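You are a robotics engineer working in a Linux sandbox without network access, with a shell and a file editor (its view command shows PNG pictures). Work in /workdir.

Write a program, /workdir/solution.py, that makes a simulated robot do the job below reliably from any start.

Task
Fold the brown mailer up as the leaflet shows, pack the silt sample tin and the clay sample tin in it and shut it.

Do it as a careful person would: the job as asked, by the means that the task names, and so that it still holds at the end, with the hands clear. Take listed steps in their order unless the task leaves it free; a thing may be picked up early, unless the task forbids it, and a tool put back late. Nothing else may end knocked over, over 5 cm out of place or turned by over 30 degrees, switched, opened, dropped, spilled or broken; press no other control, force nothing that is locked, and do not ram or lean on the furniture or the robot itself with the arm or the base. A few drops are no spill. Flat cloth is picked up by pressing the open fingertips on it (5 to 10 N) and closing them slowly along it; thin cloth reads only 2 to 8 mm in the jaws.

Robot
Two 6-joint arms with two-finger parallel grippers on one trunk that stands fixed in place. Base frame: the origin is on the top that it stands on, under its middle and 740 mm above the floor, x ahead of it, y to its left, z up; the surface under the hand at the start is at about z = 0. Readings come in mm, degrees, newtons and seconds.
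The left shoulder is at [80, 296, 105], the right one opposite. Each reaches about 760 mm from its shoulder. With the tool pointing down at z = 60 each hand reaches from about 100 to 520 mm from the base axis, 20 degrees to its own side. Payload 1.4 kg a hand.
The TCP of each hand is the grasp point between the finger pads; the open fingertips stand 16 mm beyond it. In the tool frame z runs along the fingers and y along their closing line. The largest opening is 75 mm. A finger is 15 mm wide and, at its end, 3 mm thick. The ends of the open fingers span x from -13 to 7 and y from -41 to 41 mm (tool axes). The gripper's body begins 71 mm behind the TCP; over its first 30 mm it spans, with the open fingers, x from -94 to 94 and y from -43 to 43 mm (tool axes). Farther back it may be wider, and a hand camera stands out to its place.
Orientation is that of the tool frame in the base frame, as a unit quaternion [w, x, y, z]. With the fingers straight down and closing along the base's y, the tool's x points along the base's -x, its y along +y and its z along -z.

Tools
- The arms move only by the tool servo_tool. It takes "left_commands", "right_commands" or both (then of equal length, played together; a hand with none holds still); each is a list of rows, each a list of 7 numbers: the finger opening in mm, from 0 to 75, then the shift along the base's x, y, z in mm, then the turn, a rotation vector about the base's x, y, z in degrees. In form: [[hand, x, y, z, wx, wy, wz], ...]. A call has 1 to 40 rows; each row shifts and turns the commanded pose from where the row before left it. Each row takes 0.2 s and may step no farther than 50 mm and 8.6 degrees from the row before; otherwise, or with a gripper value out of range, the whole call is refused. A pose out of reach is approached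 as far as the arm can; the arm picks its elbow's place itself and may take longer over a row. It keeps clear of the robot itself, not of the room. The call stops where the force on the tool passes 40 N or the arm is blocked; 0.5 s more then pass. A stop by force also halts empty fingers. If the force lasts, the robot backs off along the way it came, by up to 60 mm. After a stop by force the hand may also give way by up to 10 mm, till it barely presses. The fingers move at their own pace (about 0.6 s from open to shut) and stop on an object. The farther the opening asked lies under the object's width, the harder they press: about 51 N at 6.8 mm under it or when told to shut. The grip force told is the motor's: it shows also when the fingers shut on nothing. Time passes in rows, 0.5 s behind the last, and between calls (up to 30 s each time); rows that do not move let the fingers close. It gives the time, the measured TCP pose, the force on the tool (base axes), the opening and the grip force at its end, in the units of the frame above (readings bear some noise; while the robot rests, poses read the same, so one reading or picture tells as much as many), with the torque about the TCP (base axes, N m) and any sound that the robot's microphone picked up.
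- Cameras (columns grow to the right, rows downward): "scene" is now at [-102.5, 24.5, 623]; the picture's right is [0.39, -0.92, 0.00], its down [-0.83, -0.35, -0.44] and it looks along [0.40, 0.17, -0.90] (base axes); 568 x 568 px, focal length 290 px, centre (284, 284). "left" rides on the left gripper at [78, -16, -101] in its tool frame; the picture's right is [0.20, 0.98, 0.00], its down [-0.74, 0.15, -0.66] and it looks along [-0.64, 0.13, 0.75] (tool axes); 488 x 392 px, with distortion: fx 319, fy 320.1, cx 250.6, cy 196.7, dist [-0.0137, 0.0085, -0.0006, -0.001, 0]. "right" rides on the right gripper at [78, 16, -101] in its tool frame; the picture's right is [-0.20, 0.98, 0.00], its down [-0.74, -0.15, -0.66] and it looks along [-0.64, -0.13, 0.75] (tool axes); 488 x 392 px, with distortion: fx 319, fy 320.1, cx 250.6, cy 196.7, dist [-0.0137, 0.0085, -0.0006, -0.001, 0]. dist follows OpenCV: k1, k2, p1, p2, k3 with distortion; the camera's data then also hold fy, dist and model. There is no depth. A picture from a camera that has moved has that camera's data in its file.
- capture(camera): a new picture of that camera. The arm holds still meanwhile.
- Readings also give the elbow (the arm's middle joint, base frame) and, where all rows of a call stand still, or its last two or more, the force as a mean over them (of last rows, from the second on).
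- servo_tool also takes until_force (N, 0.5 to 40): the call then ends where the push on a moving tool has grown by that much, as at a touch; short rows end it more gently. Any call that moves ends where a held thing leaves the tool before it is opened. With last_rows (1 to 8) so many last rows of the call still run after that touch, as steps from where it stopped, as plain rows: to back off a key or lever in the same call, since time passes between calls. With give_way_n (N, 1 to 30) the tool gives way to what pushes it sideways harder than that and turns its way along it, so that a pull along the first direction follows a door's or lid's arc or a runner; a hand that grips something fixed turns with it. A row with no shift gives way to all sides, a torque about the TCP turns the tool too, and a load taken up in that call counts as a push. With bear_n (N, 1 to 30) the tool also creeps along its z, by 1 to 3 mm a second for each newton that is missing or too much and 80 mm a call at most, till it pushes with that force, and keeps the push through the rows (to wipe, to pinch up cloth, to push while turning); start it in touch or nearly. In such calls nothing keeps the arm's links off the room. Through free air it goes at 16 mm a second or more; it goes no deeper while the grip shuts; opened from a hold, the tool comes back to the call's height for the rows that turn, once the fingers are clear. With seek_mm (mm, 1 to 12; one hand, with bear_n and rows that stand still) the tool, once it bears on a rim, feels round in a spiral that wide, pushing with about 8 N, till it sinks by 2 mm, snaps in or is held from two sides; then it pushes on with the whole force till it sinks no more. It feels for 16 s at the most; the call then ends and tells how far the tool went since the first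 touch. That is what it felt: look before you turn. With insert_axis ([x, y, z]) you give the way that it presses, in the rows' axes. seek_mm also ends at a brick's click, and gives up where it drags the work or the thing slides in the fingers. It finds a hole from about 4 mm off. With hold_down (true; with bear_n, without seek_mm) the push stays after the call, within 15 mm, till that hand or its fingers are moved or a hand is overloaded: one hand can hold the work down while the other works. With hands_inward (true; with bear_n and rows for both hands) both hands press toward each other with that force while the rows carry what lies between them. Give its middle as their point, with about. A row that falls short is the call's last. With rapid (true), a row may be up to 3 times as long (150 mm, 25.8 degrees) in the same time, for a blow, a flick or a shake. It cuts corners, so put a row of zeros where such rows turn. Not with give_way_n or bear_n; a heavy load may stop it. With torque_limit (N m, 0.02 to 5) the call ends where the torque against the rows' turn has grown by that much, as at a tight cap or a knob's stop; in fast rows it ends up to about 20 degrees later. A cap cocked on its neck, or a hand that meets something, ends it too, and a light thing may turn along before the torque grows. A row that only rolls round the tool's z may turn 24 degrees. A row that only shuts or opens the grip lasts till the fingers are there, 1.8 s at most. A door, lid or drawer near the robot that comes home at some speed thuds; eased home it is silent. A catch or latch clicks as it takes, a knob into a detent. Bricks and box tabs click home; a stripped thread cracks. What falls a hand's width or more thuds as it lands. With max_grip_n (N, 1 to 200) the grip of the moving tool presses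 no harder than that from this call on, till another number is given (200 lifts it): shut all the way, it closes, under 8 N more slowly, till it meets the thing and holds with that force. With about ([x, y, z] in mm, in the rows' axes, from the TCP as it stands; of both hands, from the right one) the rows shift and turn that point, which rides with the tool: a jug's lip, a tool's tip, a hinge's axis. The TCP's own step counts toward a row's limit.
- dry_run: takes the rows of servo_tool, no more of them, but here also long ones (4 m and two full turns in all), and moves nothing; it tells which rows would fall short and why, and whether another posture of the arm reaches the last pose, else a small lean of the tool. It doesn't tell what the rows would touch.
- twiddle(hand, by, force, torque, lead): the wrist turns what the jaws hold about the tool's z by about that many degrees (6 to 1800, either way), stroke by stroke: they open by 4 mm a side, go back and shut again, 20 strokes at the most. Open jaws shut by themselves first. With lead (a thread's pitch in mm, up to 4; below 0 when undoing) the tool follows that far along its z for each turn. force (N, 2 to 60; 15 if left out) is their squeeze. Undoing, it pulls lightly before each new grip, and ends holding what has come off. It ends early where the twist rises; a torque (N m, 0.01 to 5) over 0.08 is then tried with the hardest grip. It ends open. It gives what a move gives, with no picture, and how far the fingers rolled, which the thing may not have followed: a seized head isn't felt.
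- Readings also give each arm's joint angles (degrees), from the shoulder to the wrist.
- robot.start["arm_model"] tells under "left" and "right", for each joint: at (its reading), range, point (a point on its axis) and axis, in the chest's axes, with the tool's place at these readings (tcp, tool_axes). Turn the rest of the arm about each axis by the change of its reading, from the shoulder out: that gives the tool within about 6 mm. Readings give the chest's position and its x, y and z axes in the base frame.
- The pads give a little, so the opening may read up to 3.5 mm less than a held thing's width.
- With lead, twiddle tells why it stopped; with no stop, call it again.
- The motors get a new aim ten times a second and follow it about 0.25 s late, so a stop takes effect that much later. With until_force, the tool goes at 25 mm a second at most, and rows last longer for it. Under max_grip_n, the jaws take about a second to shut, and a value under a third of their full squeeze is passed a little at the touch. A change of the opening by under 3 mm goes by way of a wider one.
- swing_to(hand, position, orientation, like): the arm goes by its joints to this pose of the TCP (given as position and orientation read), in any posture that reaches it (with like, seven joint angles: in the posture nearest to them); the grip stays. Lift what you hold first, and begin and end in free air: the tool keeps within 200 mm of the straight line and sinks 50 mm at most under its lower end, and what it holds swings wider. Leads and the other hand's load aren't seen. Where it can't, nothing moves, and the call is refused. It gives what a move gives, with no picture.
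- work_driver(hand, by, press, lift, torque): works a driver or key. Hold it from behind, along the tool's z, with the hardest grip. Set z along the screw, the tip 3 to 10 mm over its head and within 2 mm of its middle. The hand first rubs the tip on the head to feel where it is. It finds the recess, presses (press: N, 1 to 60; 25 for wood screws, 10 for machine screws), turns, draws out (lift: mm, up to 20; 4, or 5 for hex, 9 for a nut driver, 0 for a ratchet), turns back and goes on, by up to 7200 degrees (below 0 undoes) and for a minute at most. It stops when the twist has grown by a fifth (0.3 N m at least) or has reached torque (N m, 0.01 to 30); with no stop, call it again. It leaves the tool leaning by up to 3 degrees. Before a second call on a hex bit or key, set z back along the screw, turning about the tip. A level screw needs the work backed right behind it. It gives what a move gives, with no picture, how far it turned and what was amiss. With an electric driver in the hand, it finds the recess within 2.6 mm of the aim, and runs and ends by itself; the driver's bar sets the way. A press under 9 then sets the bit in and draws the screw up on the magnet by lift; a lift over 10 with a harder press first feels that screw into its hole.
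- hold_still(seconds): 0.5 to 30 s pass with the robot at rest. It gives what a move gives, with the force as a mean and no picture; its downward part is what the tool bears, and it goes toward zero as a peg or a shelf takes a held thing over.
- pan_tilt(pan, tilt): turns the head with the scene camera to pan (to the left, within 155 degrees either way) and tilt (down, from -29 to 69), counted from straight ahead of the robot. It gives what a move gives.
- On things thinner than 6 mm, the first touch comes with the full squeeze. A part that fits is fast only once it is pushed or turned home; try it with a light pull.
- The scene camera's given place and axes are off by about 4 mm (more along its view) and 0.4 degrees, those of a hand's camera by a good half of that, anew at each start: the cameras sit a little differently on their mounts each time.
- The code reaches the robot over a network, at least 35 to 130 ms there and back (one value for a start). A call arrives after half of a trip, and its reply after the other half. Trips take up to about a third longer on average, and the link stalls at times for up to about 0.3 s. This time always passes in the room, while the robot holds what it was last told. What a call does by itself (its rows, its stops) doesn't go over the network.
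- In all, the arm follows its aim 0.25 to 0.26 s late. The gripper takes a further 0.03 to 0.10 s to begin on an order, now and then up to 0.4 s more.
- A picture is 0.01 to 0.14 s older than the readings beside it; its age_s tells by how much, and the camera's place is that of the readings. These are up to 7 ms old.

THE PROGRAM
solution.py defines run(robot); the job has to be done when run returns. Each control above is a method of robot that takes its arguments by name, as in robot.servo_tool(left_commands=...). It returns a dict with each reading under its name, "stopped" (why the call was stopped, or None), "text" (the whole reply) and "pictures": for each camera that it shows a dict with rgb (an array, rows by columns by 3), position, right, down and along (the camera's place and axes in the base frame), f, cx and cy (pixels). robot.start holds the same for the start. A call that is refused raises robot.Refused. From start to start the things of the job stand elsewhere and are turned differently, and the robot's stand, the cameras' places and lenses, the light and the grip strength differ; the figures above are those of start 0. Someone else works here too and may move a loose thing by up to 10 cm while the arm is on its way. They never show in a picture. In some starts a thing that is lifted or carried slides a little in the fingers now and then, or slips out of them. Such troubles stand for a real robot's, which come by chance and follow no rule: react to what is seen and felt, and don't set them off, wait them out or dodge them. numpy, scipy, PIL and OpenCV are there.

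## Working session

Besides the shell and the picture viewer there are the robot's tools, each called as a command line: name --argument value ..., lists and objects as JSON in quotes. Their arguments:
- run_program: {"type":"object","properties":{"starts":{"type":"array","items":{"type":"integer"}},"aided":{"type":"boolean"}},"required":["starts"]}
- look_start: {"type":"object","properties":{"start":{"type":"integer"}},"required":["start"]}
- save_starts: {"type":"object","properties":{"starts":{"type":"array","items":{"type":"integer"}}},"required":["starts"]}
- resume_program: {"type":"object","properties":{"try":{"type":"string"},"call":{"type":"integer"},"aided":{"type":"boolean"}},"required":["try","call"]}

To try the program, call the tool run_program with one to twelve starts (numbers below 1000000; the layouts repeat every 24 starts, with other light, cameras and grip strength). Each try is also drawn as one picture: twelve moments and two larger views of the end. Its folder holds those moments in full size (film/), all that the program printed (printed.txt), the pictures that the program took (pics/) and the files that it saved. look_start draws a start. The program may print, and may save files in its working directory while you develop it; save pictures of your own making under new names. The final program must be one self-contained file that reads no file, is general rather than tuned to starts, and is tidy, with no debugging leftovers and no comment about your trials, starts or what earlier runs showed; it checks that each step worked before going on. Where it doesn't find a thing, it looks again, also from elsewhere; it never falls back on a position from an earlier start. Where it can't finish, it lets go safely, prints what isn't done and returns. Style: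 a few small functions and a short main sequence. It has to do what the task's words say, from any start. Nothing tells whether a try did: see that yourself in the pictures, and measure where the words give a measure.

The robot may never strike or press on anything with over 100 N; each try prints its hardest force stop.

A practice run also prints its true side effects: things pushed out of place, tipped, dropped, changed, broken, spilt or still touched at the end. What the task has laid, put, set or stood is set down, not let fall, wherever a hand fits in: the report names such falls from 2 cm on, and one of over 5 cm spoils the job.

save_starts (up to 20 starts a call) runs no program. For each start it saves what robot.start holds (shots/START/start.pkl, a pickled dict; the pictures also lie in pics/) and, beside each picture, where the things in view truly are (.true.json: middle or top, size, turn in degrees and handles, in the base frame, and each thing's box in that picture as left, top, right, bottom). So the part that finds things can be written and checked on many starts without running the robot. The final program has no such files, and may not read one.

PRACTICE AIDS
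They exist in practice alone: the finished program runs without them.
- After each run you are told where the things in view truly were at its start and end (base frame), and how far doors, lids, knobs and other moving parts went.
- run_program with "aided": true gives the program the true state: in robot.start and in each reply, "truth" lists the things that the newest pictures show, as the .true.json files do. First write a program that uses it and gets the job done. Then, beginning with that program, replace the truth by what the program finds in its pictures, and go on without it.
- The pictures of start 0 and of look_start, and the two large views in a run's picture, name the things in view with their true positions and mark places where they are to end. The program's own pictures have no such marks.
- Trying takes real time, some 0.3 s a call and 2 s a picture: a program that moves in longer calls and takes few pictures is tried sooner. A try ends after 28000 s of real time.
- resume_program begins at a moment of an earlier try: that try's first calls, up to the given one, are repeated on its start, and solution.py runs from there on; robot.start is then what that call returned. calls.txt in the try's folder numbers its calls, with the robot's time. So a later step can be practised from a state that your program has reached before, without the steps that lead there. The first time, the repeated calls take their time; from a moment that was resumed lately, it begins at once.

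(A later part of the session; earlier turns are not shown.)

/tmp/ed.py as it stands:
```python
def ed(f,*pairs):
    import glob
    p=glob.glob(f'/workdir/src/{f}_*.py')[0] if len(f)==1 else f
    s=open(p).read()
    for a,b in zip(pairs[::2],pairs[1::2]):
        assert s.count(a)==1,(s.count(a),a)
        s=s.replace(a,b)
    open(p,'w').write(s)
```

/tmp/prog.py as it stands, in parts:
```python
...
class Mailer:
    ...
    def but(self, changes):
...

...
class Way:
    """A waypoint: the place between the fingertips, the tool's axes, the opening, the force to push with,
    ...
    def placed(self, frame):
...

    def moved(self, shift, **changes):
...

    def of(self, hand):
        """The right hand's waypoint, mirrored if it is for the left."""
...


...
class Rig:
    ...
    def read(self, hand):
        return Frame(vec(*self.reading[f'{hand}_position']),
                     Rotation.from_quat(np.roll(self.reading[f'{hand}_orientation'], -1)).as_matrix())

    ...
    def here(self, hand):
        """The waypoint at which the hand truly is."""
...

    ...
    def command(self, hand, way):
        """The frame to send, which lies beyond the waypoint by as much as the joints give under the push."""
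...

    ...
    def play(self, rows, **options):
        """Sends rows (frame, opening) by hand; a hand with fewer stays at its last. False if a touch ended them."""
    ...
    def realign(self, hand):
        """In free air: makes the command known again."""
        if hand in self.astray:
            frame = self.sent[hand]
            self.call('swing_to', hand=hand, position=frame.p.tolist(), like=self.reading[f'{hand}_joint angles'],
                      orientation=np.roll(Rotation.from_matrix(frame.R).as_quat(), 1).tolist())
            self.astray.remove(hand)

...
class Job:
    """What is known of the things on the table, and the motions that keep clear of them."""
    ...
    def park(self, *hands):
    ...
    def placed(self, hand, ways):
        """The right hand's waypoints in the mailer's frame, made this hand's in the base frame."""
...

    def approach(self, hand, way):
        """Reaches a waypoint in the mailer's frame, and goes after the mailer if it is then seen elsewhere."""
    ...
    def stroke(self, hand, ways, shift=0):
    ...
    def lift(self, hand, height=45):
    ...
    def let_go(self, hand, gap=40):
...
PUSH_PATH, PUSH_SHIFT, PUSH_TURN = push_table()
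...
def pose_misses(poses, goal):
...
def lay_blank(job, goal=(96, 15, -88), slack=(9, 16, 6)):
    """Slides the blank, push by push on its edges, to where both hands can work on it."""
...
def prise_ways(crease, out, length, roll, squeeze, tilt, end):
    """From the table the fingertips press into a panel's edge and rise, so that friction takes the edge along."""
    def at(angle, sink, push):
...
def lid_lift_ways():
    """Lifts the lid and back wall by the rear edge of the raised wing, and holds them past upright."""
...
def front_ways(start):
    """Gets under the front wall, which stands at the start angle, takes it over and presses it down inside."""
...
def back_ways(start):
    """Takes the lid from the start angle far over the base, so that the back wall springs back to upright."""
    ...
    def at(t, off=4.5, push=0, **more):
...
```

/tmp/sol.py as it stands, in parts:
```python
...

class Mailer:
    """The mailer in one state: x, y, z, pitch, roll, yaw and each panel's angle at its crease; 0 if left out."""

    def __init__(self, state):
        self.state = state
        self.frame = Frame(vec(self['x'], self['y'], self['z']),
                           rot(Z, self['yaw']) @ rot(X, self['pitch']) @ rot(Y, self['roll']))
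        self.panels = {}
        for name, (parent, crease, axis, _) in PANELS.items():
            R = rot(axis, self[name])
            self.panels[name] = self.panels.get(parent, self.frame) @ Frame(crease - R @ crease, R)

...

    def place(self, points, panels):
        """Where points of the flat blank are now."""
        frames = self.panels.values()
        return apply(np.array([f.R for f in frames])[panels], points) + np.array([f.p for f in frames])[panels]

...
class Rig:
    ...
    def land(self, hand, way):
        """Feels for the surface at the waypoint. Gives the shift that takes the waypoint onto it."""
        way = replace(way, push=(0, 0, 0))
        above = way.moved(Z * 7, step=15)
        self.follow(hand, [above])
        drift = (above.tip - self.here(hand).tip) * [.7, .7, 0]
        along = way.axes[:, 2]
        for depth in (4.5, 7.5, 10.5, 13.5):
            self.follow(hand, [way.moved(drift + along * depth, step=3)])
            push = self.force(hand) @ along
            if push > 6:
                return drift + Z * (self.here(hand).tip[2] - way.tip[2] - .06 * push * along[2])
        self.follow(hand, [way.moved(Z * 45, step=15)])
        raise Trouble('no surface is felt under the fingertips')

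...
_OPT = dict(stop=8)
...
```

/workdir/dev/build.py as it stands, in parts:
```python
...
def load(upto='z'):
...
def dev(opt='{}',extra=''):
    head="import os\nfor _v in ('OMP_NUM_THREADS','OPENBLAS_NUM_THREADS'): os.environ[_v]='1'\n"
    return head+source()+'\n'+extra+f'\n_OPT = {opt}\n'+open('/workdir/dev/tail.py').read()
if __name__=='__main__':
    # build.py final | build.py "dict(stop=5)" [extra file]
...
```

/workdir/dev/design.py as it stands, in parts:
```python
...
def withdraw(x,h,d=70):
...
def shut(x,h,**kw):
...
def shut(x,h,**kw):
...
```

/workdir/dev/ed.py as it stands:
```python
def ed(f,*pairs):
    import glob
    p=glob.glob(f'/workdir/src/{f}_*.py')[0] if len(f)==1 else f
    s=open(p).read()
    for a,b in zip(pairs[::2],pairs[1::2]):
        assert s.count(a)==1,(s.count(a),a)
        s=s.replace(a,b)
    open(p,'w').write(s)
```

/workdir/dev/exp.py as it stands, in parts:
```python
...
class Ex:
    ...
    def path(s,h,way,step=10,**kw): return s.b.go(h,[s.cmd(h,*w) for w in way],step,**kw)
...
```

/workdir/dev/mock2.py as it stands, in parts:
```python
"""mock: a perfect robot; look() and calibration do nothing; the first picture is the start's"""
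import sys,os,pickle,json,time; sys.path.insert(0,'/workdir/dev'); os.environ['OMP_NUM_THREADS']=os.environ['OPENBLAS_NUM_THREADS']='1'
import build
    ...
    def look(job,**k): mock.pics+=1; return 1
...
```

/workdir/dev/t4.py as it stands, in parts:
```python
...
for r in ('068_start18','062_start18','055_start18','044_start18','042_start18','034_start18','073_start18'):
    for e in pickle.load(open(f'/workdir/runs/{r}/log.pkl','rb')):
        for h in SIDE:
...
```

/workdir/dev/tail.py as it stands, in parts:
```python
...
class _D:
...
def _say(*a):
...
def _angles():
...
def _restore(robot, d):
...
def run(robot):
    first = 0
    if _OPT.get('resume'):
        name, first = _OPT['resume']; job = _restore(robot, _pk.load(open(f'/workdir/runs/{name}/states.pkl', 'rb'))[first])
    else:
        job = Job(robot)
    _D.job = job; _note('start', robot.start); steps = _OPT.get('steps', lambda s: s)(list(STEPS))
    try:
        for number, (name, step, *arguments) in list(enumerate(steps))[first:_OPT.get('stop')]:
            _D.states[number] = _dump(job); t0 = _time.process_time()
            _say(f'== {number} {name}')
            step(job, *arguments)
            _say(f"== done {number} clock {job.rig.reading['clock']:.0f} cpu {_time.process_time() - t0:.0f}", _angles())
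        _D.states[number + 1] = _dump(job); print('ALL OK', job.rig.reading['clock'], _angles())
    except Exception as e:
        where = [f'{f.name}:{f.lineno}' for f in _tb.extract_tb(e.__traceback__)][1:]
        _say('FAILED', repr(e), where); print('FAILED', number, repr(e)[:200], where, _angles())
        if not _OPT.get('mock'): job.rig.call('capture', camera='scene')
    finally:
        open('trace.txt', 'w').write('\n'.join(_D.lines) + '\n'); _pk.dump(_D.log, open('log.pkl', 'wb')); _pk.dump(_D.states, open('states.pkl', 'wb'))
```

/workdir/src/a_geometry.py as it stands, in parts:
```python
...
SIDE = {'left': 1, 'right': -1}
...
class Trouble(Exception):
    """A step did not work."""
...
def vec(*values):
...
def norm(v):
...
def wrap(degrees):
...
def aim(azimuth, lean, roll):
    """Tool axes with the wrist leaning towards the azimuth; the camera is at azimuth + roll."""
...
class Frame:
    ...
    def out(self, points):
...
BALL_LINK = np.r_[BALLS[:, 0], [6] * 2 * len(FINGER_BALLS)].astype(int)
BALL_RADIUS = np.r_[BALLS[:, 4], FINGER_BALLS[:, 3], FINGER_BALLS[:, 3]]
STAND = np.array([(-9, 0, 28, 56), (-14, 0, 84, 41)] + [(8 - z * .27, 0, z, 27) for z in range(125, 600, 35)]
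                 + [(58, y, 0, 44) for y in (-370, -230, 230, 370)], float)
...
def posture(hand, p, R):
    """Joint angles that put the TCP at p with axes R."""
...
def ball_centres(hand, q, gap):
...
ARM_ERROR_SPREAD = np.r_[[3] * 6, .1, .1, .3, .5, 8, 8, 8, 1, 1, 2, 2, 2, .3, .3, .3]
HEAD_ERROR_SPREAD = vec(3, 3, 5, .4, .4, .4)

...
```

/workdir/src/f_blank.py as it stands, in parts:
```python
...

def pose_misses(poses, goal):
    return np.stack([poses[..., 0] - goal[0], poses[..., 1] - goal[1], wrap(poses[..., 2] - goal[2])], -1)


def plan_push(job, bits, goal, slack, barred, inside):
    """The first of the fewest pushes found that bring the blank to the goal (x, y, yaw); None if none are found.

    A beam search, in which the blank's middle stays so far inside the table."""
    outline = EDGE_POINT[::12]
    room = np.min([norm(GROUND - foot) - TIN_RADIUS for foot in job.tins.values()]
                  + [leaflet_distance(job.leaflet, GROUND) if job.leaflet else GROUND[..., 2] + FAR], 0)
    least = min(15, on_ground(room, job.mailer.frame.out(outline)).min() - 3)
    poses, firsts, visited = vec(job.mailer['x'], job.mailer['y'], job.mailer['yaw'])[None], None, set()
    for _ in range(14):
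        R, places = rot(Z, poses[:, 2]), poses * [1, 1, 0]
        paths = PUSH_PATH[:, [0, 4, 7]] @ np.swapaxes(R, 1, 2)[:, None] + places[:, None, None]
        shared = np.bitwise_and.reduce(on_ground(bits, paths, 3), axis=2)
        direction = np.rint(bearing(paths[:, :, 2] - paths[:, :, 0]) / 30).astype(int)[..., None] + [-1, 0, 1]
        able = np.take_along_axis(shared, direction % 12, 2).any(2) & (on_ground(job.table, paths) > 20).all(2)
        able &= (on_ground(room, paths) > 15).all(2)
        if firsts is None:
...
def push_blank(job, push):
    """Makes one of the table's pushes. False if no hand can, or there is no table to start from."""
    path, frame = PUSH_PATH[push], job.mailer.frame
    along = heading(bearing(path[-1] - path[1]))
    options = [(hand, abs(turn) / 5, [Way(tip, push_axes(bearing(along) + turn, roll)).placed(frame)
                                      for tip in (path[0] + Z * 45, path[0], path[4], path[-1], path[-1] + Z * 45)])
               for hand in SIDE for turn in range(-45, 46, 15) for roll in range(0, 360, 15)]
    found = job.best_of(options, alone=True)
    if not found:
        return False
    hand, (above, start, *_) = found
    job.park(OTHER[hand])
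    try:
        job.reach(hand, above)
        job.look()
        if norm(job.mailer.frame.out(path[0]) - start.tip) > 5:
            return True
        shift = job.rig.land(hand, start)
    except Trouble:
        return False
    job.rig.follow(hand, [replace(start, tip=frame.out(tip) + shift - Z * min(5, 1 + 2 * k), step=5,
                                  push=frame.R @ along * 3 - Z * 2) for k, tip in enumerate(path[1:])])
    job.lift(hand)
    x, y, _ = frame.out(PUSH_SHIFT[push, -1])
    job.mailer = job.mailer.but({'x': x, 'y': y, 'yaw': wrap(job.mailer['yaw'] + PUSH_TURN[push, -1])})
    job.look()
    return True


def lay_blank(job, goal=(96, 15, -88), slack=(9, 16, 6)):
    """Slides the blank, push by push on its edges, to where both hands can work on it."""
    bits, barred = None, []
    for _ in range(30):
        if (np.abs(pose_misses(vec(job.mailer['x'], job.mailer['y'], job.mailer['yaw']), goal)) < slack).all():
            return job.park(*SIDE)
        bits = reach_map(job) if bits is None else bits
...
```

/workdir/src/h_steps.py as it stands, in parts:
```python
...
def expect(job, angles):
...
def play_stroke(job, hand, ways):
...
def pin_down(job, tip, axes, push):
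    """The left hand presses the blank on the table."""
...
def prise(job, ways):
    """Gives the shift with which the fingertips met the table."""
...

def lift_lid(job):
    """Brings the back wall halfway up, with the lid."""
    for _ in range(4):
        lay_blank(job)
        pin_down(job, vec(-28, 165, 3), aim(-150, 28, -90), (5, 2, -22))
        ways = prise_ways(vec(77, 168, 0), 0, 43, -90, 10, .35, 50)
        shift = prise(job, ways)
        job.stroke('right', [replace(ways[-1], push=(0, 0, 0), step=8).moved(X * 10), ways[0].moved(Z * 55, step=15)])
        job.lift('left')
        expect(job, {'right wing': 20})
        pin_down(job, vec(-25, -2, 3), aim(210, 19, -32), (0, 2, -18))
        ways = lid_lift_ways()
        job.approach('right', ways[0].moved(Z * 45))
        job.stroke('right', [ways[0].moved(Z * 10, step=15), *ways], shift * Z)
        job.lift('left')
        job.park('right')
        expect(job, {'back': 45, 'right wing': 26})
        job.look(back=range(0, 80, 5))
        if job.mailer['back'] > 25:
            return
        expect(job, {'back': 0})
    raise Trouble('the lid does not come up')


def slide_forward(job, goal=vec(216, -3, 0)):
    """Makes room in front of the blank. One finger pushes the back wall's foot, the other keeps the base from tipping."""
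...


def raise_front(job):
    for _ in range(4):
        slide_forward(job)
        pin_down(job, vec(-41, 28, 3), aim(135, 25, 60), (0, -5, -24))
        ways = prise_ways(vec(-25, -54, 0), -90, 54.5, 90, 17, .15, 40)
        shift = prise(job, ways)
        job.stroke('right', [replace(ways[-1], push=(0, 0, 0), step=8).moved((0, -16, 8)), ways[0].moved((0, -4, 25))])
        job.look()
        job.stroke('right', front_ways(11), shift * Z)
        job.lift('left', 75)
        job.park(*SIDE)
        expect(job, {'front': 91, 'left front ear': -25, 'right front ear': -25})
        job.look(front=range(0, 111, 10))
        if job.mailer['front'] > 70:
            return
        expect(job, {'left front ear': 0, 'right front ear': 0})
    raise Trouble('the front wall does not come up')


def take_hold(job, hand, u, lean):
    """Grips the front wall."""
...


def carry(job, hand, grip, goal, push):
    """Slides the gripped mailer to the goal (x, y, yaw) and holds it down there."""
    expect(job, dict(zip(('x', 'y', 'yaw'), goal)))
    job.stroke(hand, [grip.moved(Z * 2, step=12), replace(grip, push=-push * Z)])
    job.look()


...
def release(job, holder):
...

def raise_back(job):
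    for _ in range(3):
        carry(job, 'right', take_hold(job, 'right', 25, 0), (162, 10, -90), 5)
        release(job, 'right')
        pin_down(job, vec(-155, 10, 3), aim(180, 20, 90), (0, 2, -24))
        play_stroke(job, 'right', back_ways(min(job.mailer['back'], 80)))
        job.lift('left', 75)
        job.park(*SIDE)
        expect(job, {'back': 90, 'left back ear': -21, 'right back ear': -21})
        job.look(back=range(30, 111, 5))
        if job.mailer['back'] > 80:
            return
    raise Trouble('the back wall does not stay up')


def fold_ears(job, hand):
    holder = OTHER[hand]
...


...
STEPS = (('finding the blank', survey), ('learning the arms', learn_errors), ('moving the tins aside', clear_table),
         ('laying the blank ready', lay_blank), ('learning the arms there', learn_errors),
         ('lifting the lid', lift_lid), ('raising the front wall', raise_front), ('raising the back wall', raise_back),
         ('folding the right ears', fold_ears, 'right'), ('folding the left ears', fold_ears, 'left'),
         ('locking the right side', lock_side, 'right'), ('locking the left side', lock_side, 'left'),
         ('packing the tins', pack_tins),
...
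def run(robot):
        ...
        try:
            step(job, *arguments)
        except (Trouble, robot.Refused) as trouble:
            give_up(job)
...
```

```bash
cd /workdir/dev; cat > /tmp/e1.py <<'EOF'
import sys; sys.path.insert(0,'/workdir/dev')
from ed import ed
ed('d','''        """Feels for the surface at the waypoint. Gives the shift that takes the waypoint onto it."""''',
'''        """Feels for the surface at the waypoint and learns from its height. Gives the shift that takes the waypoint onto it."""''',
'''                return drift + Z * (self.here(hand).tip[2] - way.tip[2] - .06 * push * along[2])
''','''                high = self.here(hand).tip[2] - way.tip[2] - .06 * push * along[2]
                self.errors[hand] = self.errors[hand] - high / 2 * ARM_HEIGHT_ERROR
                return drift + Z * high / 2
''')
ed('a','''HEAD_ERROR_SPREAD =''','''ARM_HEIGHT_ERROR = np.eye(21)[12]
HEAD_ERROR_SPREAD =''')
s=open('/workdir/src/h_steps.py').read()
a=s.index('def slide_forward'); b=s.index('def raise_front')
s=s[:a]+'''def slide_forward(job, goal=(230, -25, -90), slack=(12, 18, 6)):
    """Makes room in front of the blank. Of each hand one finger pushes the back wall's foot and the other keeps
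    the base from tipping."""
    push = Way(vec(62, 27, 7), aim(0, 35, 0), 56)
    clear = push.moved(Y * -11, step=12)
    for _ in range(3):
        if job.mailer.is_near(goal, slack):
            return
        for hand in SIDE:
            job.approach(hand, clear.moved(Z * 40))
        for hand in SIDE:
            job.stroke(hand, [clear, push])
        poses = np.linspace(job.mailer.pose, goal, int(norm(job.mailer.misses(goal)) / 7) + 2)
        job.rig.play({hand: [(job.rig.command(hand, push.of(hand).placed(job.mailer.at(pose).frame)), push.gap)
                             for pose in poses] for hand in SIDE})
        job.mailer = job.mailer.at(goal)
        for hand in SIDE:
            job.stroke(hand, [clear, clear.moved((0, -4, 40), step=15)])
        job.park('right')
        job.look()
    raise Trouble('the blank does not slide forward')


'''+s[b:]
s=s.replace("    expect(job, dict(zip(('x', 'y', 'yaw'), goal)))\n","    job.mailer = job.mailer.at(goal)\n")
open('/workdir/src/h_steps.py','w').write(s)
ed('b','''        self.panels = {}
''','''        self.pose, self.panels = vec(self['x'], self['y'], self['yaw']), {}
''','''    def place(self''','''    def at(self, pose):
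        return self.but(dict(zip(('x', 'y', 'yaw'), pose)))

    def misses(self, pose):
        return pose_misses(self.pose, pose)

    def is_near(self, pose, slack):
        return (np.abs(self.misses(pose)) < slack).all()

    def place(self''','''class Mailer:''','''def pose_misses(poses, goal):
    return np.stack([poses[..., 0] - goal[0], poses[..., 1] - goal[1], wrap(poses[..., 2] - goal[2])], -1)


class Mailer:''')
ed('f','''def pose_misses(poses, goal):
    return np.stack([poses[..., 0] - goal[0], poses[..., 1] - goal[1], wrap(poses[..., 2] - goal[2])], -1)


''','',"vec(job.mailer['x'], job.mailer['y'], job.mailer['yaw'])[None]","job.mailer.pose[None]",
"(np.abs(pose_misses(vec(job.mailer['x'], job.mailer['y'], job.mailer['yaw']), goal)) < slack).all()","job.mailer.is_near(goal, slack)",
"job.mailer.but({'x': x, 'y': y, 'yaw': wrap(job.mailer['yaw'] + PUSH_TURN[push, -1])})","job.mailer.at((x, y, wrap(job.mailer['yaw'] + PUSH_TURN[push, -1])))")
EOF
python3 /tmp/e1.py; python3 mock2.py "dict(steps=lambda s:[s[0]]+s[2:4]+s[5:])" 18; grep "MOCK\|no route\|==" /tmp/trace18.txt | cut -c1-160
```

```text
# 18 ALL OK 736.6000000000003 
   pics 53 cpu 31 pushes 1
0 == 0 finding the blank
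6 == done 0 clock 3 cpu 1 
6 == 1 moving the tins aside
26 == done 1 clock 29 cpu 0 
26 == 2 laying the blank ready
33 == done 2 clock 49 cpu 14 
33 == 3 lifting the lid
56 == done 3 clock 119 cpu 0 
56 == 4 raising the front wall
86 == done 4 clock 210 cpu 2 
86 == 5 raising the back wall
107 == done 5 clock 267 cpu 0 
107 == 6 folding the right ears
134 == done 6 clock 355 cpu 1 
134 == 7 folding the left ears
156 == done 7 clock 428 cpu 1 
156 == 8 locking the right side
173   MOCK right servo_tool<stroke<play_stroke<lock_side {'other': 4}
180 == done 8 clock 497 cpu 2 
180 == 9 locking the left side
197   MOCK left servo_tool<stroke<play_stroke<lock_side {'other': 4}
204 == done 9 clock 565 cpu 6 
204 == 10 packing the tins
226 == done 10 clock 609 cpu 1 
226 == 11 folding the flap and right wing
245 == done 11 clock 669 cpu 1 
245 == 12 folding the left wing
259 == done 12 clock 708 cpu 1 
259 == 13 shutting the lid
267 == done 13 clock 737 cpu 0 
```

```bash
cd /workdir/dev; cat > /tmp/e2.py <<'EOF'
import sys; sys.path.insert(0,'/workdir/dev')
from ed import ed
s=open('/workdir/src/h_steps.py').read()
def swap(first,nxt,text):
    global s
    a=s.index('def '+first); b=s.index('def '+nxt) if nxt else len(s); s=s[:a]+text+s[b:]
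swap('lift_lid','slide_forward','''def lift_lid(job):
    """Brings the back wall halfway up, with the lid."""
    lay_blank(job)
    pin_down(job, vec(-28, 165, 3), aim(-150, 28, -90), (5, 2, -22))
    ways = prise_ways(vec(77, 168, 0), 0, 43, -90, 10, .35, 50)
    shift = prise(job, ways)
    job.stroke('right', [replace(ways[-1], push=(0, 0, 0), step=8).moved(X * 10), ways[0].moved(Z * 55, step=15)])
    job.lift('left')
    expect(job, {'right wing': 20})
    pin_down(job, vec(-25, -2, 3), aim(210, 19, -32), (0, 2, -18))
    ways = lid_lift_ways()
    job.approach('right', ways[0].moved(Z * 45))
    job.stroke('right', [ways[0].moved(Z * 10, step=15), *ways], shift * Z)
    job.lift('left')
    job.park('right')
    expect(job, {'back': 45, 'right wing': 26})
    job.look(back=range(0, 80, 5))
    if job.mailer['back'] < 25:
        expect(job, {'back': 0})
        raise Trouble('the lid does not come up')


''')
swap('raise_front','take_hold','''def raise_front(job):
    slide_forward(job)
    pin_down(job, vec(-41, 28, 3), aim(135, 25, 60), (0, -5, -24))
    ways = prise_ways(vec(-25, -54, 0), -90, 54.5, 90, 17, .15, 40)
    shift = prise(job, ways)
    job.stroke('right', [replace(ways[-1], push=(0, 0, 0), step=8).moved((0, -16, 8)), ways[0].moved((0, -4, 25))])
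    job.look()
    job.stroke('right', front_ways(11), shift * Z)
    job.lift('left', 75)
    job.park(*SIDE)
    expect(job, {'front': 91, 'left front ear': -25, 'right front ear': -25})
    job.look(front=range(0, 111, 10))
    if job.mailer['front'] < 70:
        expect(job, {'left front ear': 0, 'right front ear': 0})
        raise Trouble('the front wall does not come up')


''')
swap('raise_back','fold_ears','''def raise_back(job):
    carry(job, 'right', take_hold(job, 'right', 25, 0), (162, 10, -90), 5)
    release(job, 'right')
    pin_down(job, vec(-155, 10, 3), aim(180, 20, 90), (0, 2, -24))
    play_stroke(job, 'right', back_ways(min(job.mailer['back'], 80)))
    job.lift('left', 75)
    job.park(*SIDE)
    expect(job, {'back': 90, 'left back ear': -21, 'right back ear': -21})
    job.look(back=range(30, 111, 5))
    if job.mailer['back'] < 80:
        raise Trouble('the back wall does not stay up')


''')
swap('give_up',None,'''def withdraw(job):
    """Lets go of whatever the hands are at, and parks them."""
    for hand in SIDE:
        with suppress(Trouble, job.rig.robot.Refused):
            if job.rig.here(hand).tip[2] < 170:
                job.let_go(hand, max(40, job.rig.gap[hand]))
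    for hand in (*SIDE, *SIDE):
        with suppress(Trouble, job.rig.robot.Refused):
            job.park(hand)


def persist(job, step, *arguments, tries=5):
    """Does a step, beginning it afresh when it goes wrong."""
    for left in reversed(range(tries)):
        try:
            return step(job, *arguments)
        except (Trouble, job.rig.robot.Refused) as trouble:
            withdraw(job)
            if not left:
                raise Trouble(trouble) from None


def run(robot):
    job = Job(robot)
    for number, (_, *step) in enumerate(STEPS):
        try:
            persist(job, *step)
        except Trouble as trouble:
            print(f'Stopped because {trouble}. Not done:', ', '.join(name for name, *_ in STEPS[number:]))
            return
    print('The mailer is folded, packed and shut.')
''')
open('/workdir/src/h_steps.py','w').write(s)
ed('/workdir/dev/tail.py','''            step(job, *arguments)
''','''            def _logged(*a):
                try: step(*a)
                except (Trouble, robot.Refused) as e:
                    where = [f'{f.name}:{f.lineno}' for f in _tb.extract_tb(e.__traceback__)][1:]
                    _say('TROUBLE', repr(e), where, _angles()); print('trouble', number, _D.n, repr(e)[:120], [w for w in where if w[0] != '_'][:3], _angles()); raise
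            persist(job, _logged, *arguments, **({'tries': _OPT['tries']} if 'tries' in _OPT else {}))
''','''        name, first = _OPT['resume']; job = _restore(robot, _pk.load(open(f'/workdir/runs/{name}/states.pkl', 'rb'))[first])
''','''        import glob as _glob
        found = [(abs(d['reading']['clock'] - robot.start['clock']) / 100 + sum(norm(np.subtract(d['reading'][h + '_position'], robot.start[h + '_position'])) for h in SIDE), k, f, d)
                 for name in _OPT['resume'].split() for f in _glob.glob(f'/workdir/runs/{name}*/states.pkl') for k, d in _pk.load(open(f, 'rb')).items()]
        off, first, f, d = min(found, key=lambda f: f[0]); print('resumed', f.split('/')[-2], first, round(off, 2)); job = _restore(robot, d)
''')
EOF
python3 /tmp/e2.py; python3 mock2.py "dict(steps=lambda s:[s[0]]+s[2:4]+s[5:7])" 0; python3 build.py "dict(resume='076',tries=1)"; cat > states.py <<'EOF'
import sys,glob,pickle
for p in sys.argv[1:]:
    for f in sorted(glob.glob(f'/workdir/runs/{p}*/states.pkl')): print(f.split('/')[-2],{k:d['n'] for k,d in pickle.load(open(f,'rb')).items()})
EOF
python3 states.py 076; sed -n 180,184p ../runs/076_start18/calls.txt | cut -c1-150
```

```text
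# 0 ALL OK 220.20000000000005 
   pics 18 cpu 14 pushes 3
076_start0 {0: 0, 1: 8, 2: 61, 3: 72, 4: 98, 5: 152, 6: 188}
076_start1 {0: 0, 1: 8, 2: 61, 3: 72}
076_start14 {0: 0, 1: 8, 2: 61, 3: 72, 4: 90, 5: 140, 6: 175}
076_start18 {0: 0, 1: 8, 2: 61, 3: 83, 4: 93, 5: 146, 6: 182}
180 264.1 s dry_run
181 265.9 s servo_tool
182 266.0 s capture
183 266.2 s dry_run
184 267.2 s servo_tool
```

resume_program --try "076_start18" --call 182 --aided true

```text
start 18: the program ran to its end; ended at 287 s after 16 calls; force stops 0; side effects: none; picture: runs/077_start18/film.png
truly, at the start (base frame, mm): brown mailer middle [149.0, 2.0, 2.0], turned -61.0 degrees; silt sample tin middle [273.0, 283.0, 12.0], turned -64.0 degrees; brown mailer inside top [152.0, 4.0, 3.0], turned -61.0 degrees; clay sample tin middle [274.0, -199.0, 12.0], turned -17.0 degrees; brown mailer tuck flap middle [357.0, 117.0, 2.0], turned to -0.0 degrees (shut 90.0, open 0.0); brown mailer left lid wing middle [244.0, 165.0, 2.0], turned to 0.0 degrees (shut 90.0, open 0.0); brown mailer right inner wall middle [234.0, -153.0, 2.0], turned to 0.0 degrees (shut 90.0, open 0.0); brown mailer lid middle [290.0, 80.0, 2.0], turned to -0.0 degrees (shut 90.0, open 0.0); brown mailer right wall top middle [220.0, -126.0, 2.0], turned to 0.0 degrees (shut 90.0, open 0.0); mailer leaflet middle [522.0, 22.0, 133.0], turned -93.0 degrees; brown mailer right back ear middle [271.0, -54.0, 2.0], turned to 0.0 degrees (shut 90.0, open 0.0); brown mailer right outer wall middle [205.0, -99.0, 2.0], turned to -0.0 degrees (shut 90.0, open 0.0); brown mailer left back ear middle [167.0, 136.0, 2.0], turned to 0.0 degrees (shut 90.0, open 0.0); brown mailer right lid wing middle [338.0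, -5.0, 2.0], turned to 0.0 degrees (shut 90.0, open 0.0); brown mailer back wall middle [220.0, 42.0, 2.0], turned to -0.0 degrees (shut 90.0, open 0.0); brown mailer right front ear middle [131.0, -131.0, 2.0], turned to -0.0 degrees (shut 90.0, open 0.0)
truly, at the end (base frame, mm): brown mailer middle [99.0, 13.0, 2.0], turned -94.0 degrees; silt sample tin middle [211.0, 404.0, 12.0], turned -64.0 degrees; brown mailer inside top [103.0, 13.0, 3.0], turned -94.0 degrees; clay sample tin middle [216.0, -404.0, 12.0], turned -18.0 degrees; brown mailer left lid wing middle [232.0, 100.0, 83.0], turned to 0.4 degrees (shut 90.0, open 0.0); brown mailer right lid wing middle [212.0, -92.0, 87.0], turned to 21.0 degrees (shut 90.0, open 0.0); brown mailer tuck flap middle [274.0, 0.0, 139.0], turned to 0.2 degrees (shut 90.0, open 0.0); brown mailer left back ear middle [179.0, 116.0, 21.0], turned to 0.2 degrees (shut 90.0, open 0.0); brown mailer right back ear middle [162.0, -101.0, 21.0], turned to 0.1 degrees (shut 90.0, open 0.0); brown mailer lid middle [224.0, 3.0, 82.0], turned to 0.8 degrees (shut 90.0, open 0.0); brown mailer left inner wall middle [113.0, 190.0, 2.0], turned to -0.0 degrees (shut 90.0, open 0.0); brown mailer left wall top middle [111.0, 160.0, 2.0], turned to -0.0 degrees (shut 90.0, open 0.0); brown mailer left outer wall middle [108.0, 129.0, 2.0], turned to 0.1 degrees (shut 90.0, open 0.0); brown mailer right inner wall middle [86.0, -163.0, 2.0], turned to 0.0 degrees (shut 90.0, open 0.0); brown mailer right wall top middle [88.0, -133.0, 2.0], turned to -0.1 degrees (shut 90.0, open 0.0); mailer leaflet middle [522.0, 22.0, 133.0], turned -93.0 degrees
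truly, parts that move: brown mailer tuck flap turns from 90 (shut) to 0 (open) degrees: -0 at the start, -0 to 0.2 on the way, 0.2 at the end; brown mailer left lid wing turns from 90 (shut) to 0 (open) degrees: 0 at the start, 0 to 0.5 on the way, 0.4 at the end; brown mailer right inner wall turns from 90 (shut) to 0 (open) degrees: 0 at the start, 0 to 0.1 on the way, 0 at the end; brown mailer lid turns from 90 (shut) to 0 (open) degrees: -0 at the start, -0 to 13.4 on the way, 0.8 at the end; brown mailer right wall top turns from 90 (shut) to 0 (open) degrees: 0 at the start, -0.1 to 0 on the way, -0.1 at the end; brown mailer right back ear turns from 90 (shut) to 0 (open) degrees: 0 at the start, 0 to 0.1 on the way, 0.1 at the end; brown mailer right outer wall turns from 90 (shut) to 0 (open) degrees: -0 at the start, -0 to 0.1 on the way, 0.1 at the end; brown mailer left back ear turns from 90 (shut) to 0 (open) degrees: 0 at the start, 0 to 0.2 on the way, 0.2 at the end
resumed 076_start18 6 0.4
trouble 6 190 Trouble('an arm fell short') ['raise_front:1612', 'slide_forward:1599', 'stroke:962'] back=48 rwi=21 @99,13,-94
FAILED 6 Trouble(Trouble('an arm fell short')) ['persist:1781'] back=48 rwi=21 @99,13,-94
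```

```bash
cd /workdir; cut -c1-260 runs/077_start18/trace.txt
```

```text
182 == 6 raising the front wall
185   look 0.98 err [ 5.2 -1.7 -0.2] back 49  approach<slide_forward<raise_front<persi
188   look 1.00 err [ 5.2 -1.2 -0.2] back 50  approach<slide_forward<raise_front<persi
189  stroke slide_forward<raise_front<pers l [-61.6  23.3   8. ] F[ 2.4  1.6 -6.6] g55.8 back=48 rwi=21 @99,14,-94
190    ! stroke<slide_forward<raise_front<persist ["right hand out of reach, approached as far as the arm can: row 4 (row 4: the arm would meet the robot's body; short by 8.0 mm and 0.0 degrees)"]
190 TROUBLE Trouble('an arm fell short') ['raise_front:1612', 'slide_forward:1599', '_g:1850', 'stroke:962', 'follow:720', 'play:705'] back=48 rwi=21 @99,13,-94
197 FAILED Trouble(Trouble('an arm fell short')) ['persist:1781']
```

```bash
cd /workdir/dev; cat > body.py <<'EOF'
import build,pickle,sys; P=build.load(); from prog import *
np.set_printoptions(precision=1,suppress=True,linewidth=200)
def report(h,q,gap=0):
    c=ball_centres(h,q,gap); inner=np.flatnonzero(BALL_LINK<=1); out=[]
    for i in np.flatnonzero(BALL_LINK>=2):
        for j in inner:
            if BALL_LINK[i]>=3: out.append((norm(c[i]-c[j])-BALL_RADIUS[i]-BALL_RADIUS[j],i,'own',j))
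        for j,b in enumerate(STAND): out.append((norm(c[i]-b[:3])-BALL_RADIUS[i]-b[3],i,'stand',j))
    print(h,q,[(round(d),int(i),k,int(j)) for d,i,k,j in sorted(out)[:4]])
if __name__=='__main__':
  for r,n,h in (('077_start18',190,'right'),('076_start1',199,'left')):
    L=[e for e in pickle.load(open(f'/workdir/runs/{r}/log.pkl','rb')) if e['n']==n][0]
    s=L['state']; p,R=L['sent'][h]; print(r,s[h+'_position'],p,s[h+'_joint angles'])
    report(h,posture(h,p,R),56)
    report(h,posture(h,vec(*s[h+'_position']),Rotation.from_quat(np.roll(s[h+'_orientation'],-1)).as_matrix()),56)
    print(L['errors'][h])
EOF
python3 body.py; sed -n 188,191p ../runs/077_start18/calls.txt; ls ../runs/077_start18 ../runs/077_start18/film
```

```text
077_start18 [112.5, -55.4, 26.6] [123.7 -56.3  18.6] [77.4, -21.9, 0.0, 148.8, 19.6, 86.8, -9.3]
right [ 73.8 -20.4 149.9  16.9  84.6 -11.8] [(22, 27, 'stand', 17), (42, 27, 'own', 1), (44, 44, 'stand', 0), (46, 46, 'stand', 0)]
right [ 77.5 -21.9 148.8  19.5  87.   -9.3] [(24, 27, 'stand', 17), (36, 42, 'stand', 0), (37, 44, 'stand', 0), (38, 27, 'own', 1)]
[-0.8 -1.2  0.6 -0.9 -2.2  1.4  0.1 -0.   0.2  0.8  2.4 -1.5 -0.4 -0.6 -0.1  1.3  1.5  0.6 -0.   0.3  0.2]
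076_start1 [142.0, 189.0, 13.4] [116.1 193.9   8.4] [77.1, -24.5, 0.0, 150.7, 51.4, 97.3, -51.7]
left [ 78.3 -23.6 150.4  53.6  90.1 -48.8] [(-14, 40, 'stand', 18), (-11, 41, 'stand', 18), (-10, 39, 'stand', 18), (-9, 42, 'stand', 18)]
left [ 77.2 -24.3 150.7  51.3  97.2 -51.6] [(9, 42, 'stand', 18), (10, 44, 'stand', 18), (11, 41, 'stand', 18), (12, 40, 'stand', 18)]
[ 1.  -0.3  0.4 -0.6  2.8  3.4  0.1  0.1  0.4  0.1 -1.5 -1.2 -4.7 -0.4 -0.9 -0.4  2.8  3.7 -0.   0.1  0. ]
188 271.4 s capture
189 273.3 s servo_tool
190 274.7 s servo_tool
191 277.0 s servo_tool
../runs/077_start18:
calls.txt
film
film.png
log.pkl
pics
printed.txt
solution.py
states.pkl
trace.txt

../runs/077_start18/film:
00_0s.png
01_16s.png
02_42s.png
03_65s.png
04_82s.png
05_109s.png
06_132s.png
07_168s.png
08_204s.png
09_249s.png
10_271s.png
11_287s.png
```

View /workdir/runs/077_start18/film/10_271s.png

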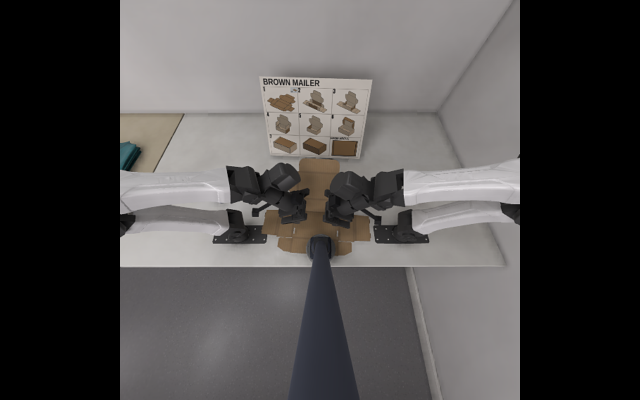

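```bash
cd /workdir/dev; python3 - <<'EOF'
from ed import ed
ed('h',"Way(vec(62, 27, 7), aim(0, 35, 0), 56)","Way(vec(75, 27, 7), aim(0, 25, 0), 56)")
ed('a',"(58, y, 0, 44)","(58, y, 12, 46)")
EOF
python3 mock2.py "dict(steps=lambda s:[s[0]]+s[2:4]+s[5:])" 18; grep "MOCK\|no route" /tmp/trace18.txt | cut -c1-160; python3 build.py "dict(resume='076',tries=1)"
```

```text
# 18 ALL OK 732.4000000000003 
   pics 53 cpu 22 pushes 1
173   MOCK right servo_tool<stroke<play_stroke<lock_side<persist {'other': 4}
197   MOCK left servo_tool<stroke<play_stroke<lock_side<persist {'other': 4}
```

resume_program --try "076_start18" --call 182 --aided true

```text
start 18: the program ran to its end; ended at 689 s after 169 calls; force stops 0; side effects: none; picture: runs/078_start18/film.png
truly, at the start (base frame, mm): brown mailer middle [149.0, 2.0, 2.0], turned -61.0 degrees; silt sample tin middle [273.0, 283.0, 12.0], turned -64.0 degrees; brown mailer inside top [152.0, 4.0, 3.0], turned -61.0 degrees; clay sample tin middle [274.0, -199.0, 12.0], turned -17.0 degrees; brown mailer tuck flap middle [357.0, 117.0, 2.0], turned to -0.0 degrees (shut 90.0, open 0.0); brown mailer left lid wing middle [244.0, 165.0, 2.0], turned to 0.0 degrees (shut 90.0, open 0.0); brown mailer right inner wall middle [234.0, -153.0, 2.0], turned to 0.0 degrees (shut 90.0, open 0.0); brown mailer lid middle [290.0, 80.0, 2.0], turned to -0.0 degrees (shut 90.0, open 0.0); brown mailer right wall top middle [220.0, -126.0, 2.0], turned to 0.0 degrees (shut 90.0, open 0.0); mailer leaflet middle [522.0, 22.0, 133.0], turned -93.0 degrees; brown mailer right back ear middle [271.0, -54.0, 2.0], turned to 0.0 degrees (shut 90.0, open 0.0); brown mailer right outer wall middle [205.0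, -99.0, 2.0], turned to -0.0 degrees (shut 90.0, open 0.0); brown mailer left back ear middle [167.0, 136.0, 2.0], turned to 0.0 degrees (shut 90.0, open 0.0); brown mailer right lid wing middle [338.0, -5.0, 2.0], turned to 0.0 degrees (shut 90.0, open 0.0); brown mailer back wall middle [220.0, 42.0, 2.0], turned to -0.0 degrees (shut 90.0, open 0.0); brown mailer right front ear middle [131.0, -131.0, 2.0], turned to -0.0 degrees (shut 90.0, open 0.0)
truly, at the end (base frame, mm): brown mailer middle [214.0, -9.0, 2.0], turned -63.0 degrees; silt sample tin middle [211.0, 404.0, 12.0], turned -64.0 degrees; brown mailer inside top [217.0, -7.0, 3.0], turned -63.0 degrees; clay sample tin middle [216.0, -404.0, 12.0], turned -18.0 degrees; brown mailer left lid wing middle [238.0, 112.0, 108.0], turned to 14.8 degrees (shut 90.0, open 0.0); brown mailer tuck flap middle [303.0, 37.0, 179.0], turned to 0.1 degrees (shut 90.0, open 0.0); brown mailer right wall top middle [270.0, -119.0, 48.0], turned to 30.3 degrees (shut 90.0, open 0.0); brown mailer right lid wing middle [333.0, -57.0, 106.0], turned to -7.6 degrees (shut 90.0, open 0.0); brown mailer right inner wall middle [260.0, -98.0, 64.0], turned to 70.8 degrees (shut 90.0, open 0.0); brown mailer lid middle [286.0, 28.0, 106.0], turned to -0.5 degrees (shut 90.0, open 0.0); brown mailer right outer wall middle [262.0, -103.0, 23.0], turned to 51.0 degrees (shut 90.0, open 0.0); brown mailer right front ear middle [226.0, -98.0, 27.0], turned to 90.1 degrees (shut 90.0, open 0.0); brown mailer right back ear middle [287.0, -68.0, 33.0], turned to 87.9 degrees (shut 90.0, open 0.0); brown mailer left back ear middle [209.0, 83.0, 33.0], turned to 92.1 degrees (shut 90.0, open 0.0); brown mailer left inner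 wall middle [133.0, 149.0, 3.0], turned to 0.8 degrees (shut 90.0, open 0.0); brown mailer left wall top middle [147.0, 122.0, 2.0], turned to -0.0 degrees (shut 90.0, open 0.0)
truly, parts that move: brown mailer tuck flap turns from 90 (shut) to 0 (open) degrees: -0 at the start, -0 to 0.2 on the way, 0.1 at the end; brown mailer left lid wing turns from 90 (shut) to 0 (open) degrees: 0 at the start, 0 to 14.9 on the way, 14.8 at the end; brown mailer right inner wall turns from 90 (shut) to 0 (open) degrees: 0 at the start, 0 to 121 on the way, 70.8 at the end; brown mailer lid turns from 90 (shut) to 0 (open) degrees: -0 at the start, -0.5 to 4.8 on the way, -0.5 at the end; brown mailer right wall top turns from 90 (shut) to 0 (open) degrees: 0 at the start, -0.1 to 55.6 on the way, 30.3 at the end; brown mailer right back ear turns from 90 (shut) to 0 (open) degrees: 0 at the start, -31.2 to 152.9 on the way, 87.9 at the end; brown mailer right outer wall turns from 90 (shut) to 0 (open) degrees: -0 at the start, -0 to 90.2 on the way, 51 at the end; brown mailer left back ear turns from 90 (shut) to 0 (open) degrees: 0 at the start, -31.2 to 154.8 on the way, 92.1 at the end
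resumed 076_start18 6 0.4
trouble 10 350 Trouble('the right side wall is not heard to lock') ['lock_side:1705'] front=92 back=76 lfea=102 lbea=92 lwi=15 rfea=90 rbea=88 rwi=-8 rwa=51 rri=30 rli=71 @214,-9,-63
FAILED 10 Trouble(Trouble('the right side wall is not heard to lock')) ['persist:1781'] front=92 back=76 lfea=102 lbea=92 lwi=15 rfea=90 rbea=88 rwi=-8 rwa=51 rri=30 rli=71 @214,-9,-63
```

```bash
cd /workdir; cut -c1-260 runs/078_start18/trace.txt
```

```text
182 == 6 raising the front wall
185   look 0.98 err [ 5.2 -1.7 -0.3] back 50  approach<slide_forward<raise_front<persi
188   look 1.00 err [ 5.2 -1.1 -0.2] back 50  approach<slide_forward<raise_front<persi
189  stroke slide_forward<raise_front<pers l [-75.8  20.    8. ] F[ 1.5  2.7 -8.2] g55.5 back=48 rwi=21 @97,16,-94
190  stroke slide_forward<raise_front<pers r [76.5 26.2  6.6] F[-0.7 -0.1 -1.3] g55.9 back=48 rwi=21 @97,16,-94
192  stroke slide_forward<raise_front<pers l [-75.3  12.2  46.1] F[-1.1  0.2  3.5] g56.2 back=42 rwi=21 @224,-24,-88
193  stroke slide_forward<raise_front<pers r [73.6 11.5 44.1] F[ 3.4 -0.5 10.6] g55.9 back=42 rwi=21 @224,-24,-88
196   look 0.97 err [ 5.  -1.9  0.2] back 45  slide_forward<raise_front<persist
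199   look 0.97 err [ 4.9 -1.7  0.2] back 45  approach<pin_down<raise_front<persist
201   land l [-1.  -1.2  1. ]
203   pin l [-44.3  27.1   1. ] F[ -0.3  -4.2 -21.2] g0.0
206   look 0.92 err [ 5.  -1.3  0.2] back 51  approach<prise<raise_front<persist
208   land r [1.5 0.1 0.4]
210  stroke prise<raise_front<persist r [-23.2 -94.2  31.6] F[-1.3 14.2  0.9] g0.0 front=34 back=42 rwi=21 @226,-25,-87
211  stroke raise_front<persist r [ -23.9 -122.4   25. ] F[-0.3  0.3  0.8] g0.0 front=12 back=42 rwi=21 @225,-25,-87
212   look 0.91 err [10.4 -3.8 -1.5] back 77  raise_front<persist
217  stroke raise_front<persist r [-26.6 -57.8  74. ] F[-0.9 -1.3  6.3] g0.0 front=95 back=42 rfea=-41 rwi=21 @225,-25,-87
223   look 0.92 err [ 5.4 -1.6  0.3] back 46 {'front': 90} raise_front<persist
223 == done 6 clock 365 cpu 4 front=95 back=42 rfea=-41 rwi=21 @225,-25,-87
223 == 7 raising the back wall
226   look 0.87 err [ 5.1 -1.5  0.4] back 46  approach<take_hold<raise_back<persist
227  stroke take_hold<raise_back<persist r [ 24.4 -54.   27.5] F[-0.2 -0.1  1.3] g2.3 front=90 back=43 lfea=-41 rfea=-41 rwi=21 @224,-26,-87
228  stroke carry<raise_back<persist r [ 24.1 -53.6  27.6] F[-0.2 -0.3 -4.7] g2.3 front=89 back=43 lfea=-41 rfea=-41 rwi=21 @157,11,-90
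229   look 0.78 err [ 4.9 -1.1 -0.4] back 46  carry<raise_back<persist
235   look 0.88 err [ 5.3 -1.  -0.3] back 45  approach<pin_down<raise_back<persist
237   land l [ 0.3 -1.1  0.4]
238   pin l [-157.4   10.1    1.9] F[  1.4   1.6 -24.9] g0.0
241   look 0.86 err [ 5.2 -1.8 -0.3] back 46  approach<play_stroke<raise_back<persist
245  stroke play_stroke<raise_back<persist r [146.3  86.2 131.9] F[-0.3 -0.1  0.7] g0.0 front=89 back=89 lfea=-41 lbea=-15 rfea=-41 rbea=-15 rwi=21 @157,11,-90
251   look 0.90 err [ 4.3 -1.7 -0.5] back 90  raise_back<persist
251 == done 7 clock 425 cpu 1 front=89 back=89 lfea=-41 lbea=-15 rfea=-41 rbea=-15 rwi=21 @157,11,-90
251 == 8 folding the right ears
254   look 0.82 err [ 4.4 -2.6 -0.5] back 90  approach<take_hold<fold_ears<persist
255  stroke take_hold<fold_ears<persist l [-41.4 -54.9  27.5] F[ 0.5  0.1 -0.4] g2.3 front=90 back=88 lfea=-41 lbea=-15 rfea=-41 rbea=-15 rwi=21 @155,11,-90
256  stroke carry<fold_ears<persist l [-42.2 -53.   26.2] F[-1.5 -0.6 -7.5] g2.3 front=90 back=88 lfea=-41 lbea=-15 rfea=-41 rbea=-15 rwi=21 @163,17,-89
257   look 0.84 err [ 5.2 -2.4 -0.4] back 90  carry<fold_ears<persist
260   look 0.86 err [ 5.2 -2.1 -0.3] back 90  approach<play_stroke<fold_ears<persist
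261  stroke play_stroke<fold_ears<persist r [142.7  33.9  53. ] F[0.9 0.5 1.6] g0.0 front=90 back=87 lfea=-41 lbea=-15 rfea=-41 rbea=46 rwi=21 @163,17,-89
264   look 0.83 err [ 5.4 -1.9 -0.3] back 88  approach<play_stroke<fold_ears<persist
267  stroke play_stroke<fold_ears<persist r [124.6  20.6  59. ] F[ 1.1 -2.8  2.8] g0.0 front=90 back=73 lfea=-41 lbea=-15 rfea=-41 rbea=91 rwi=21 @163,17,-89
270   look 0.88 err [ 5.5 -1.1 -0.4] back 73  approach<play_stroke<fold_ears<persist
273  stroke play_stroke<fold_ears<persist r [127.8 -20.8  67.7] F[-2.1 -0.4 -2.7] g0.0 front=89 back=73 lfea=-41 lbea=-15 rfea=98 rbea=91 rwi=21 @168,19,-88
274   look 0.94 err [ 4.7 -2.3  0.2] back 72  fold_ears<persist
277   look 0.95 err [ 4.6 -2.6  0.2] back 73  approach<play_stroke<fold_ears<persist
278  stroke play_stroke<fold_ears<persist r [153.   81.5  58.9] F[-5.8 -0.9 -6. ] g0.0 front=89 back=89 lfea=-41 lbea=-15 rfea=98 rbea=91 rwi=21 @168,18,-88
281   look 0.94 err [ 4.3 -2.2  0. ] back 90  approach<play_stroke<fold_ears<persist
284  stroke play_stroke<fold_ears<persist r [139.3  58.3 159. ] F[-1.6 -0.1 -1.5] g24.1 front=89 back=89 lfea=-41 lbea=-15 rfea=98 rbea=91 rwi=-7 @167,18,-88
289 == done 8 clock 533 cpu 2 front=89 back=88 lfea=-41 lbea=-15 rfea=98 rbea=91 rwi=-7 @167,18,-88
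289 == 9 folding the left ears
292   look 0.92 err [ 5.2 -0.9 -0.2] back 89  approach<take_hold<fold_ears<persist
293  stroke take_hold<fold_ears<persist r [ 41.9 -54.   29.5] F[-3.4  0.4 -7.5] g2.5 front=90 back=88 lfea=-41 lbea=-15 rfea=98 rbea=91 rwi=-7 @166,18,-89
294  stroke carry<fold_ears<persist r [ 43.1 -53.8  27.7] F[ -1.6   0.2 -14.5] g2.5 front=90 back=88 lfea=-41 lbea=-15 rfea=98 rbea=91 rwi=-7 @162,-14,-90
295   look 0.91 err [ 4.5 -0.1  0. ] back 88  carry<fold_ears<persist
298   look 0.91 err [ 4.5 -0.3  0. ] back 88  approach<play_stroke<fold_ears<persist
299  stroke play_stroke<fold_ears<persist l [-143.1   35.8   52.9] F[ 1.6 -0.4 -0.5] g0.0 front=90 back=86 lfea=-41 lbea=47 rfea=98 rbea=91 rwi=-7 @162,-14,-90
302   look 0.93 err [ 4.6 -0.4 -0.1] back 86  approach<play_stroke<fold_ears<persist
305  stroke play_stroke<fold_ears<persist l [-125.5   21.3   59.3] F[-2.5 -4.   6.6] g0.0 front=90 back=72 lfea=-41 lbea=92 rfea=98 rbea=91 rwi=-7 @162,-13,-90
308   look 0.94 err [ 4.8 -1.2 -0.2] back 72  approach<play_stroke<fold_ears<persist
311  stroke play_stroke<fold_ears<persist l [-130.1  -18.5   66.9] F[ 0.2  0.5 -1.2] g0.0 front=88 back=72 lfea=103 lbea=92 rfea=98 rbea=91 rwi=-7 @171,-19,-93
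312   look 0.99 err [ 5.  -0.6  0.1] back 71  fold_ears<persist
315   look 0.99 err [ 5.1 -1.   0.1] back 71  approach<play_stroke<fold_ears<persist
316  stroke play_stroke<fold_ears<persist l [-153.2   82.6   57.7] F[ 4.5 -1.  -4. ] g0.0 front=89 back=69 lfea=102 lbea=92 lwi=15 rfea=98 rbea=91 rwi=-8 @168,-24,-94
321 == done 9 clock 619 cpu 2 front=90 back=69 lfea=102 lbea=92 lwi=15 rfea=98 rbea=91 rwi=-8 @168,-21,-94
321 == 10 locking the right side
324   look 0.81 err [ 4.9 -1.2  0.4] back 89  approach<take_hold<lock_side<persist
325  stroke take_hold<lock_side<persist r [ 26.9 -53.9  30.2] F[ 0.1  0.1 -5. ] g2.3 front=89 back=70 lfea=102 lbea=92 lwi=15 rfea=98 rbea=91 rwi=-8 @166,-21,-94
326  stroke carry<lock_side<persist r [ 25.5 -55.9  29.6] F[ 0.9  1.1 -9.4] g2.3 front=90 back=71 lfea=102 lbea=92 lwi=15 rfea=98 rbea=91 rwi=-8 @216,1,-63
327   look 0.99 err [ 4.8 -1.   0.2] back 73  carry<lock_side<persist
330  stroke lock_side<persist r [ 27.5 -53.7  29.7] F[-0.5  0.  -6.9] g2.5 front=90 back=71 lfea=102 lbea=92 lwi=15 rfea=98 rbea=90 rwi=-8 rwa=32 @216,0,-63
334   look 1.00 err [ 5.1 -1.2  0.2] back 72  approach<lock_side<persist
337   look 0.99 err [ 5.6 -2.4  0.2] back 69  approach<take_hold<lock_side<persist
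338  stroke take_hold<lock_side<persist l [-41.9 -53.6  27.6] F[ 0.1 -0.1 -0.3] g2.3 front=90 back=71 lfea=102 lbea=92 lwi=15 rfea=98 rbea=90 rwi=-8 rwa=32 @216,0,-63
339  stroke lock_side<persist l [-43.1 -52.5  26.4] F[ -0.6   0.2 -13. ] g2.3 front=90 back=71 lfea=102 lbea=92 lwi=15 rfea=98 rbea=90 rwi=-8 rwa=32 @216,0,-62
342   look 1.00 err [ 4.8 -2.5 -0.3] back 69  approach<play_stroke<lock_side<persist
345  stroke play_stroke<lock_side<persist r [ 84.5 -26.2  76.3] F[-0.   3.5 -4.6] g30.2 front=92 back=76 lfea=102 lbea=92 lwi=15 lwa=2 rfea=90 rbea=88 rwi=-8 rwa=64 rri=32 rli=74 @213,-10,-63 tilt2
350 TROUBLE Trouble('the right side wall is not heard to lock') ['lock_side:1705'] front=92 back=76 lfea=102 lbea=92 lwi=15 rfea=90 rbea=88 rwi=-8 rwa=51 rri=30 rli=71 @214,-9,-63
350 FAILED Trouble(Trouble('the right side wall is not heard to lock')) ['persist:1781']
```

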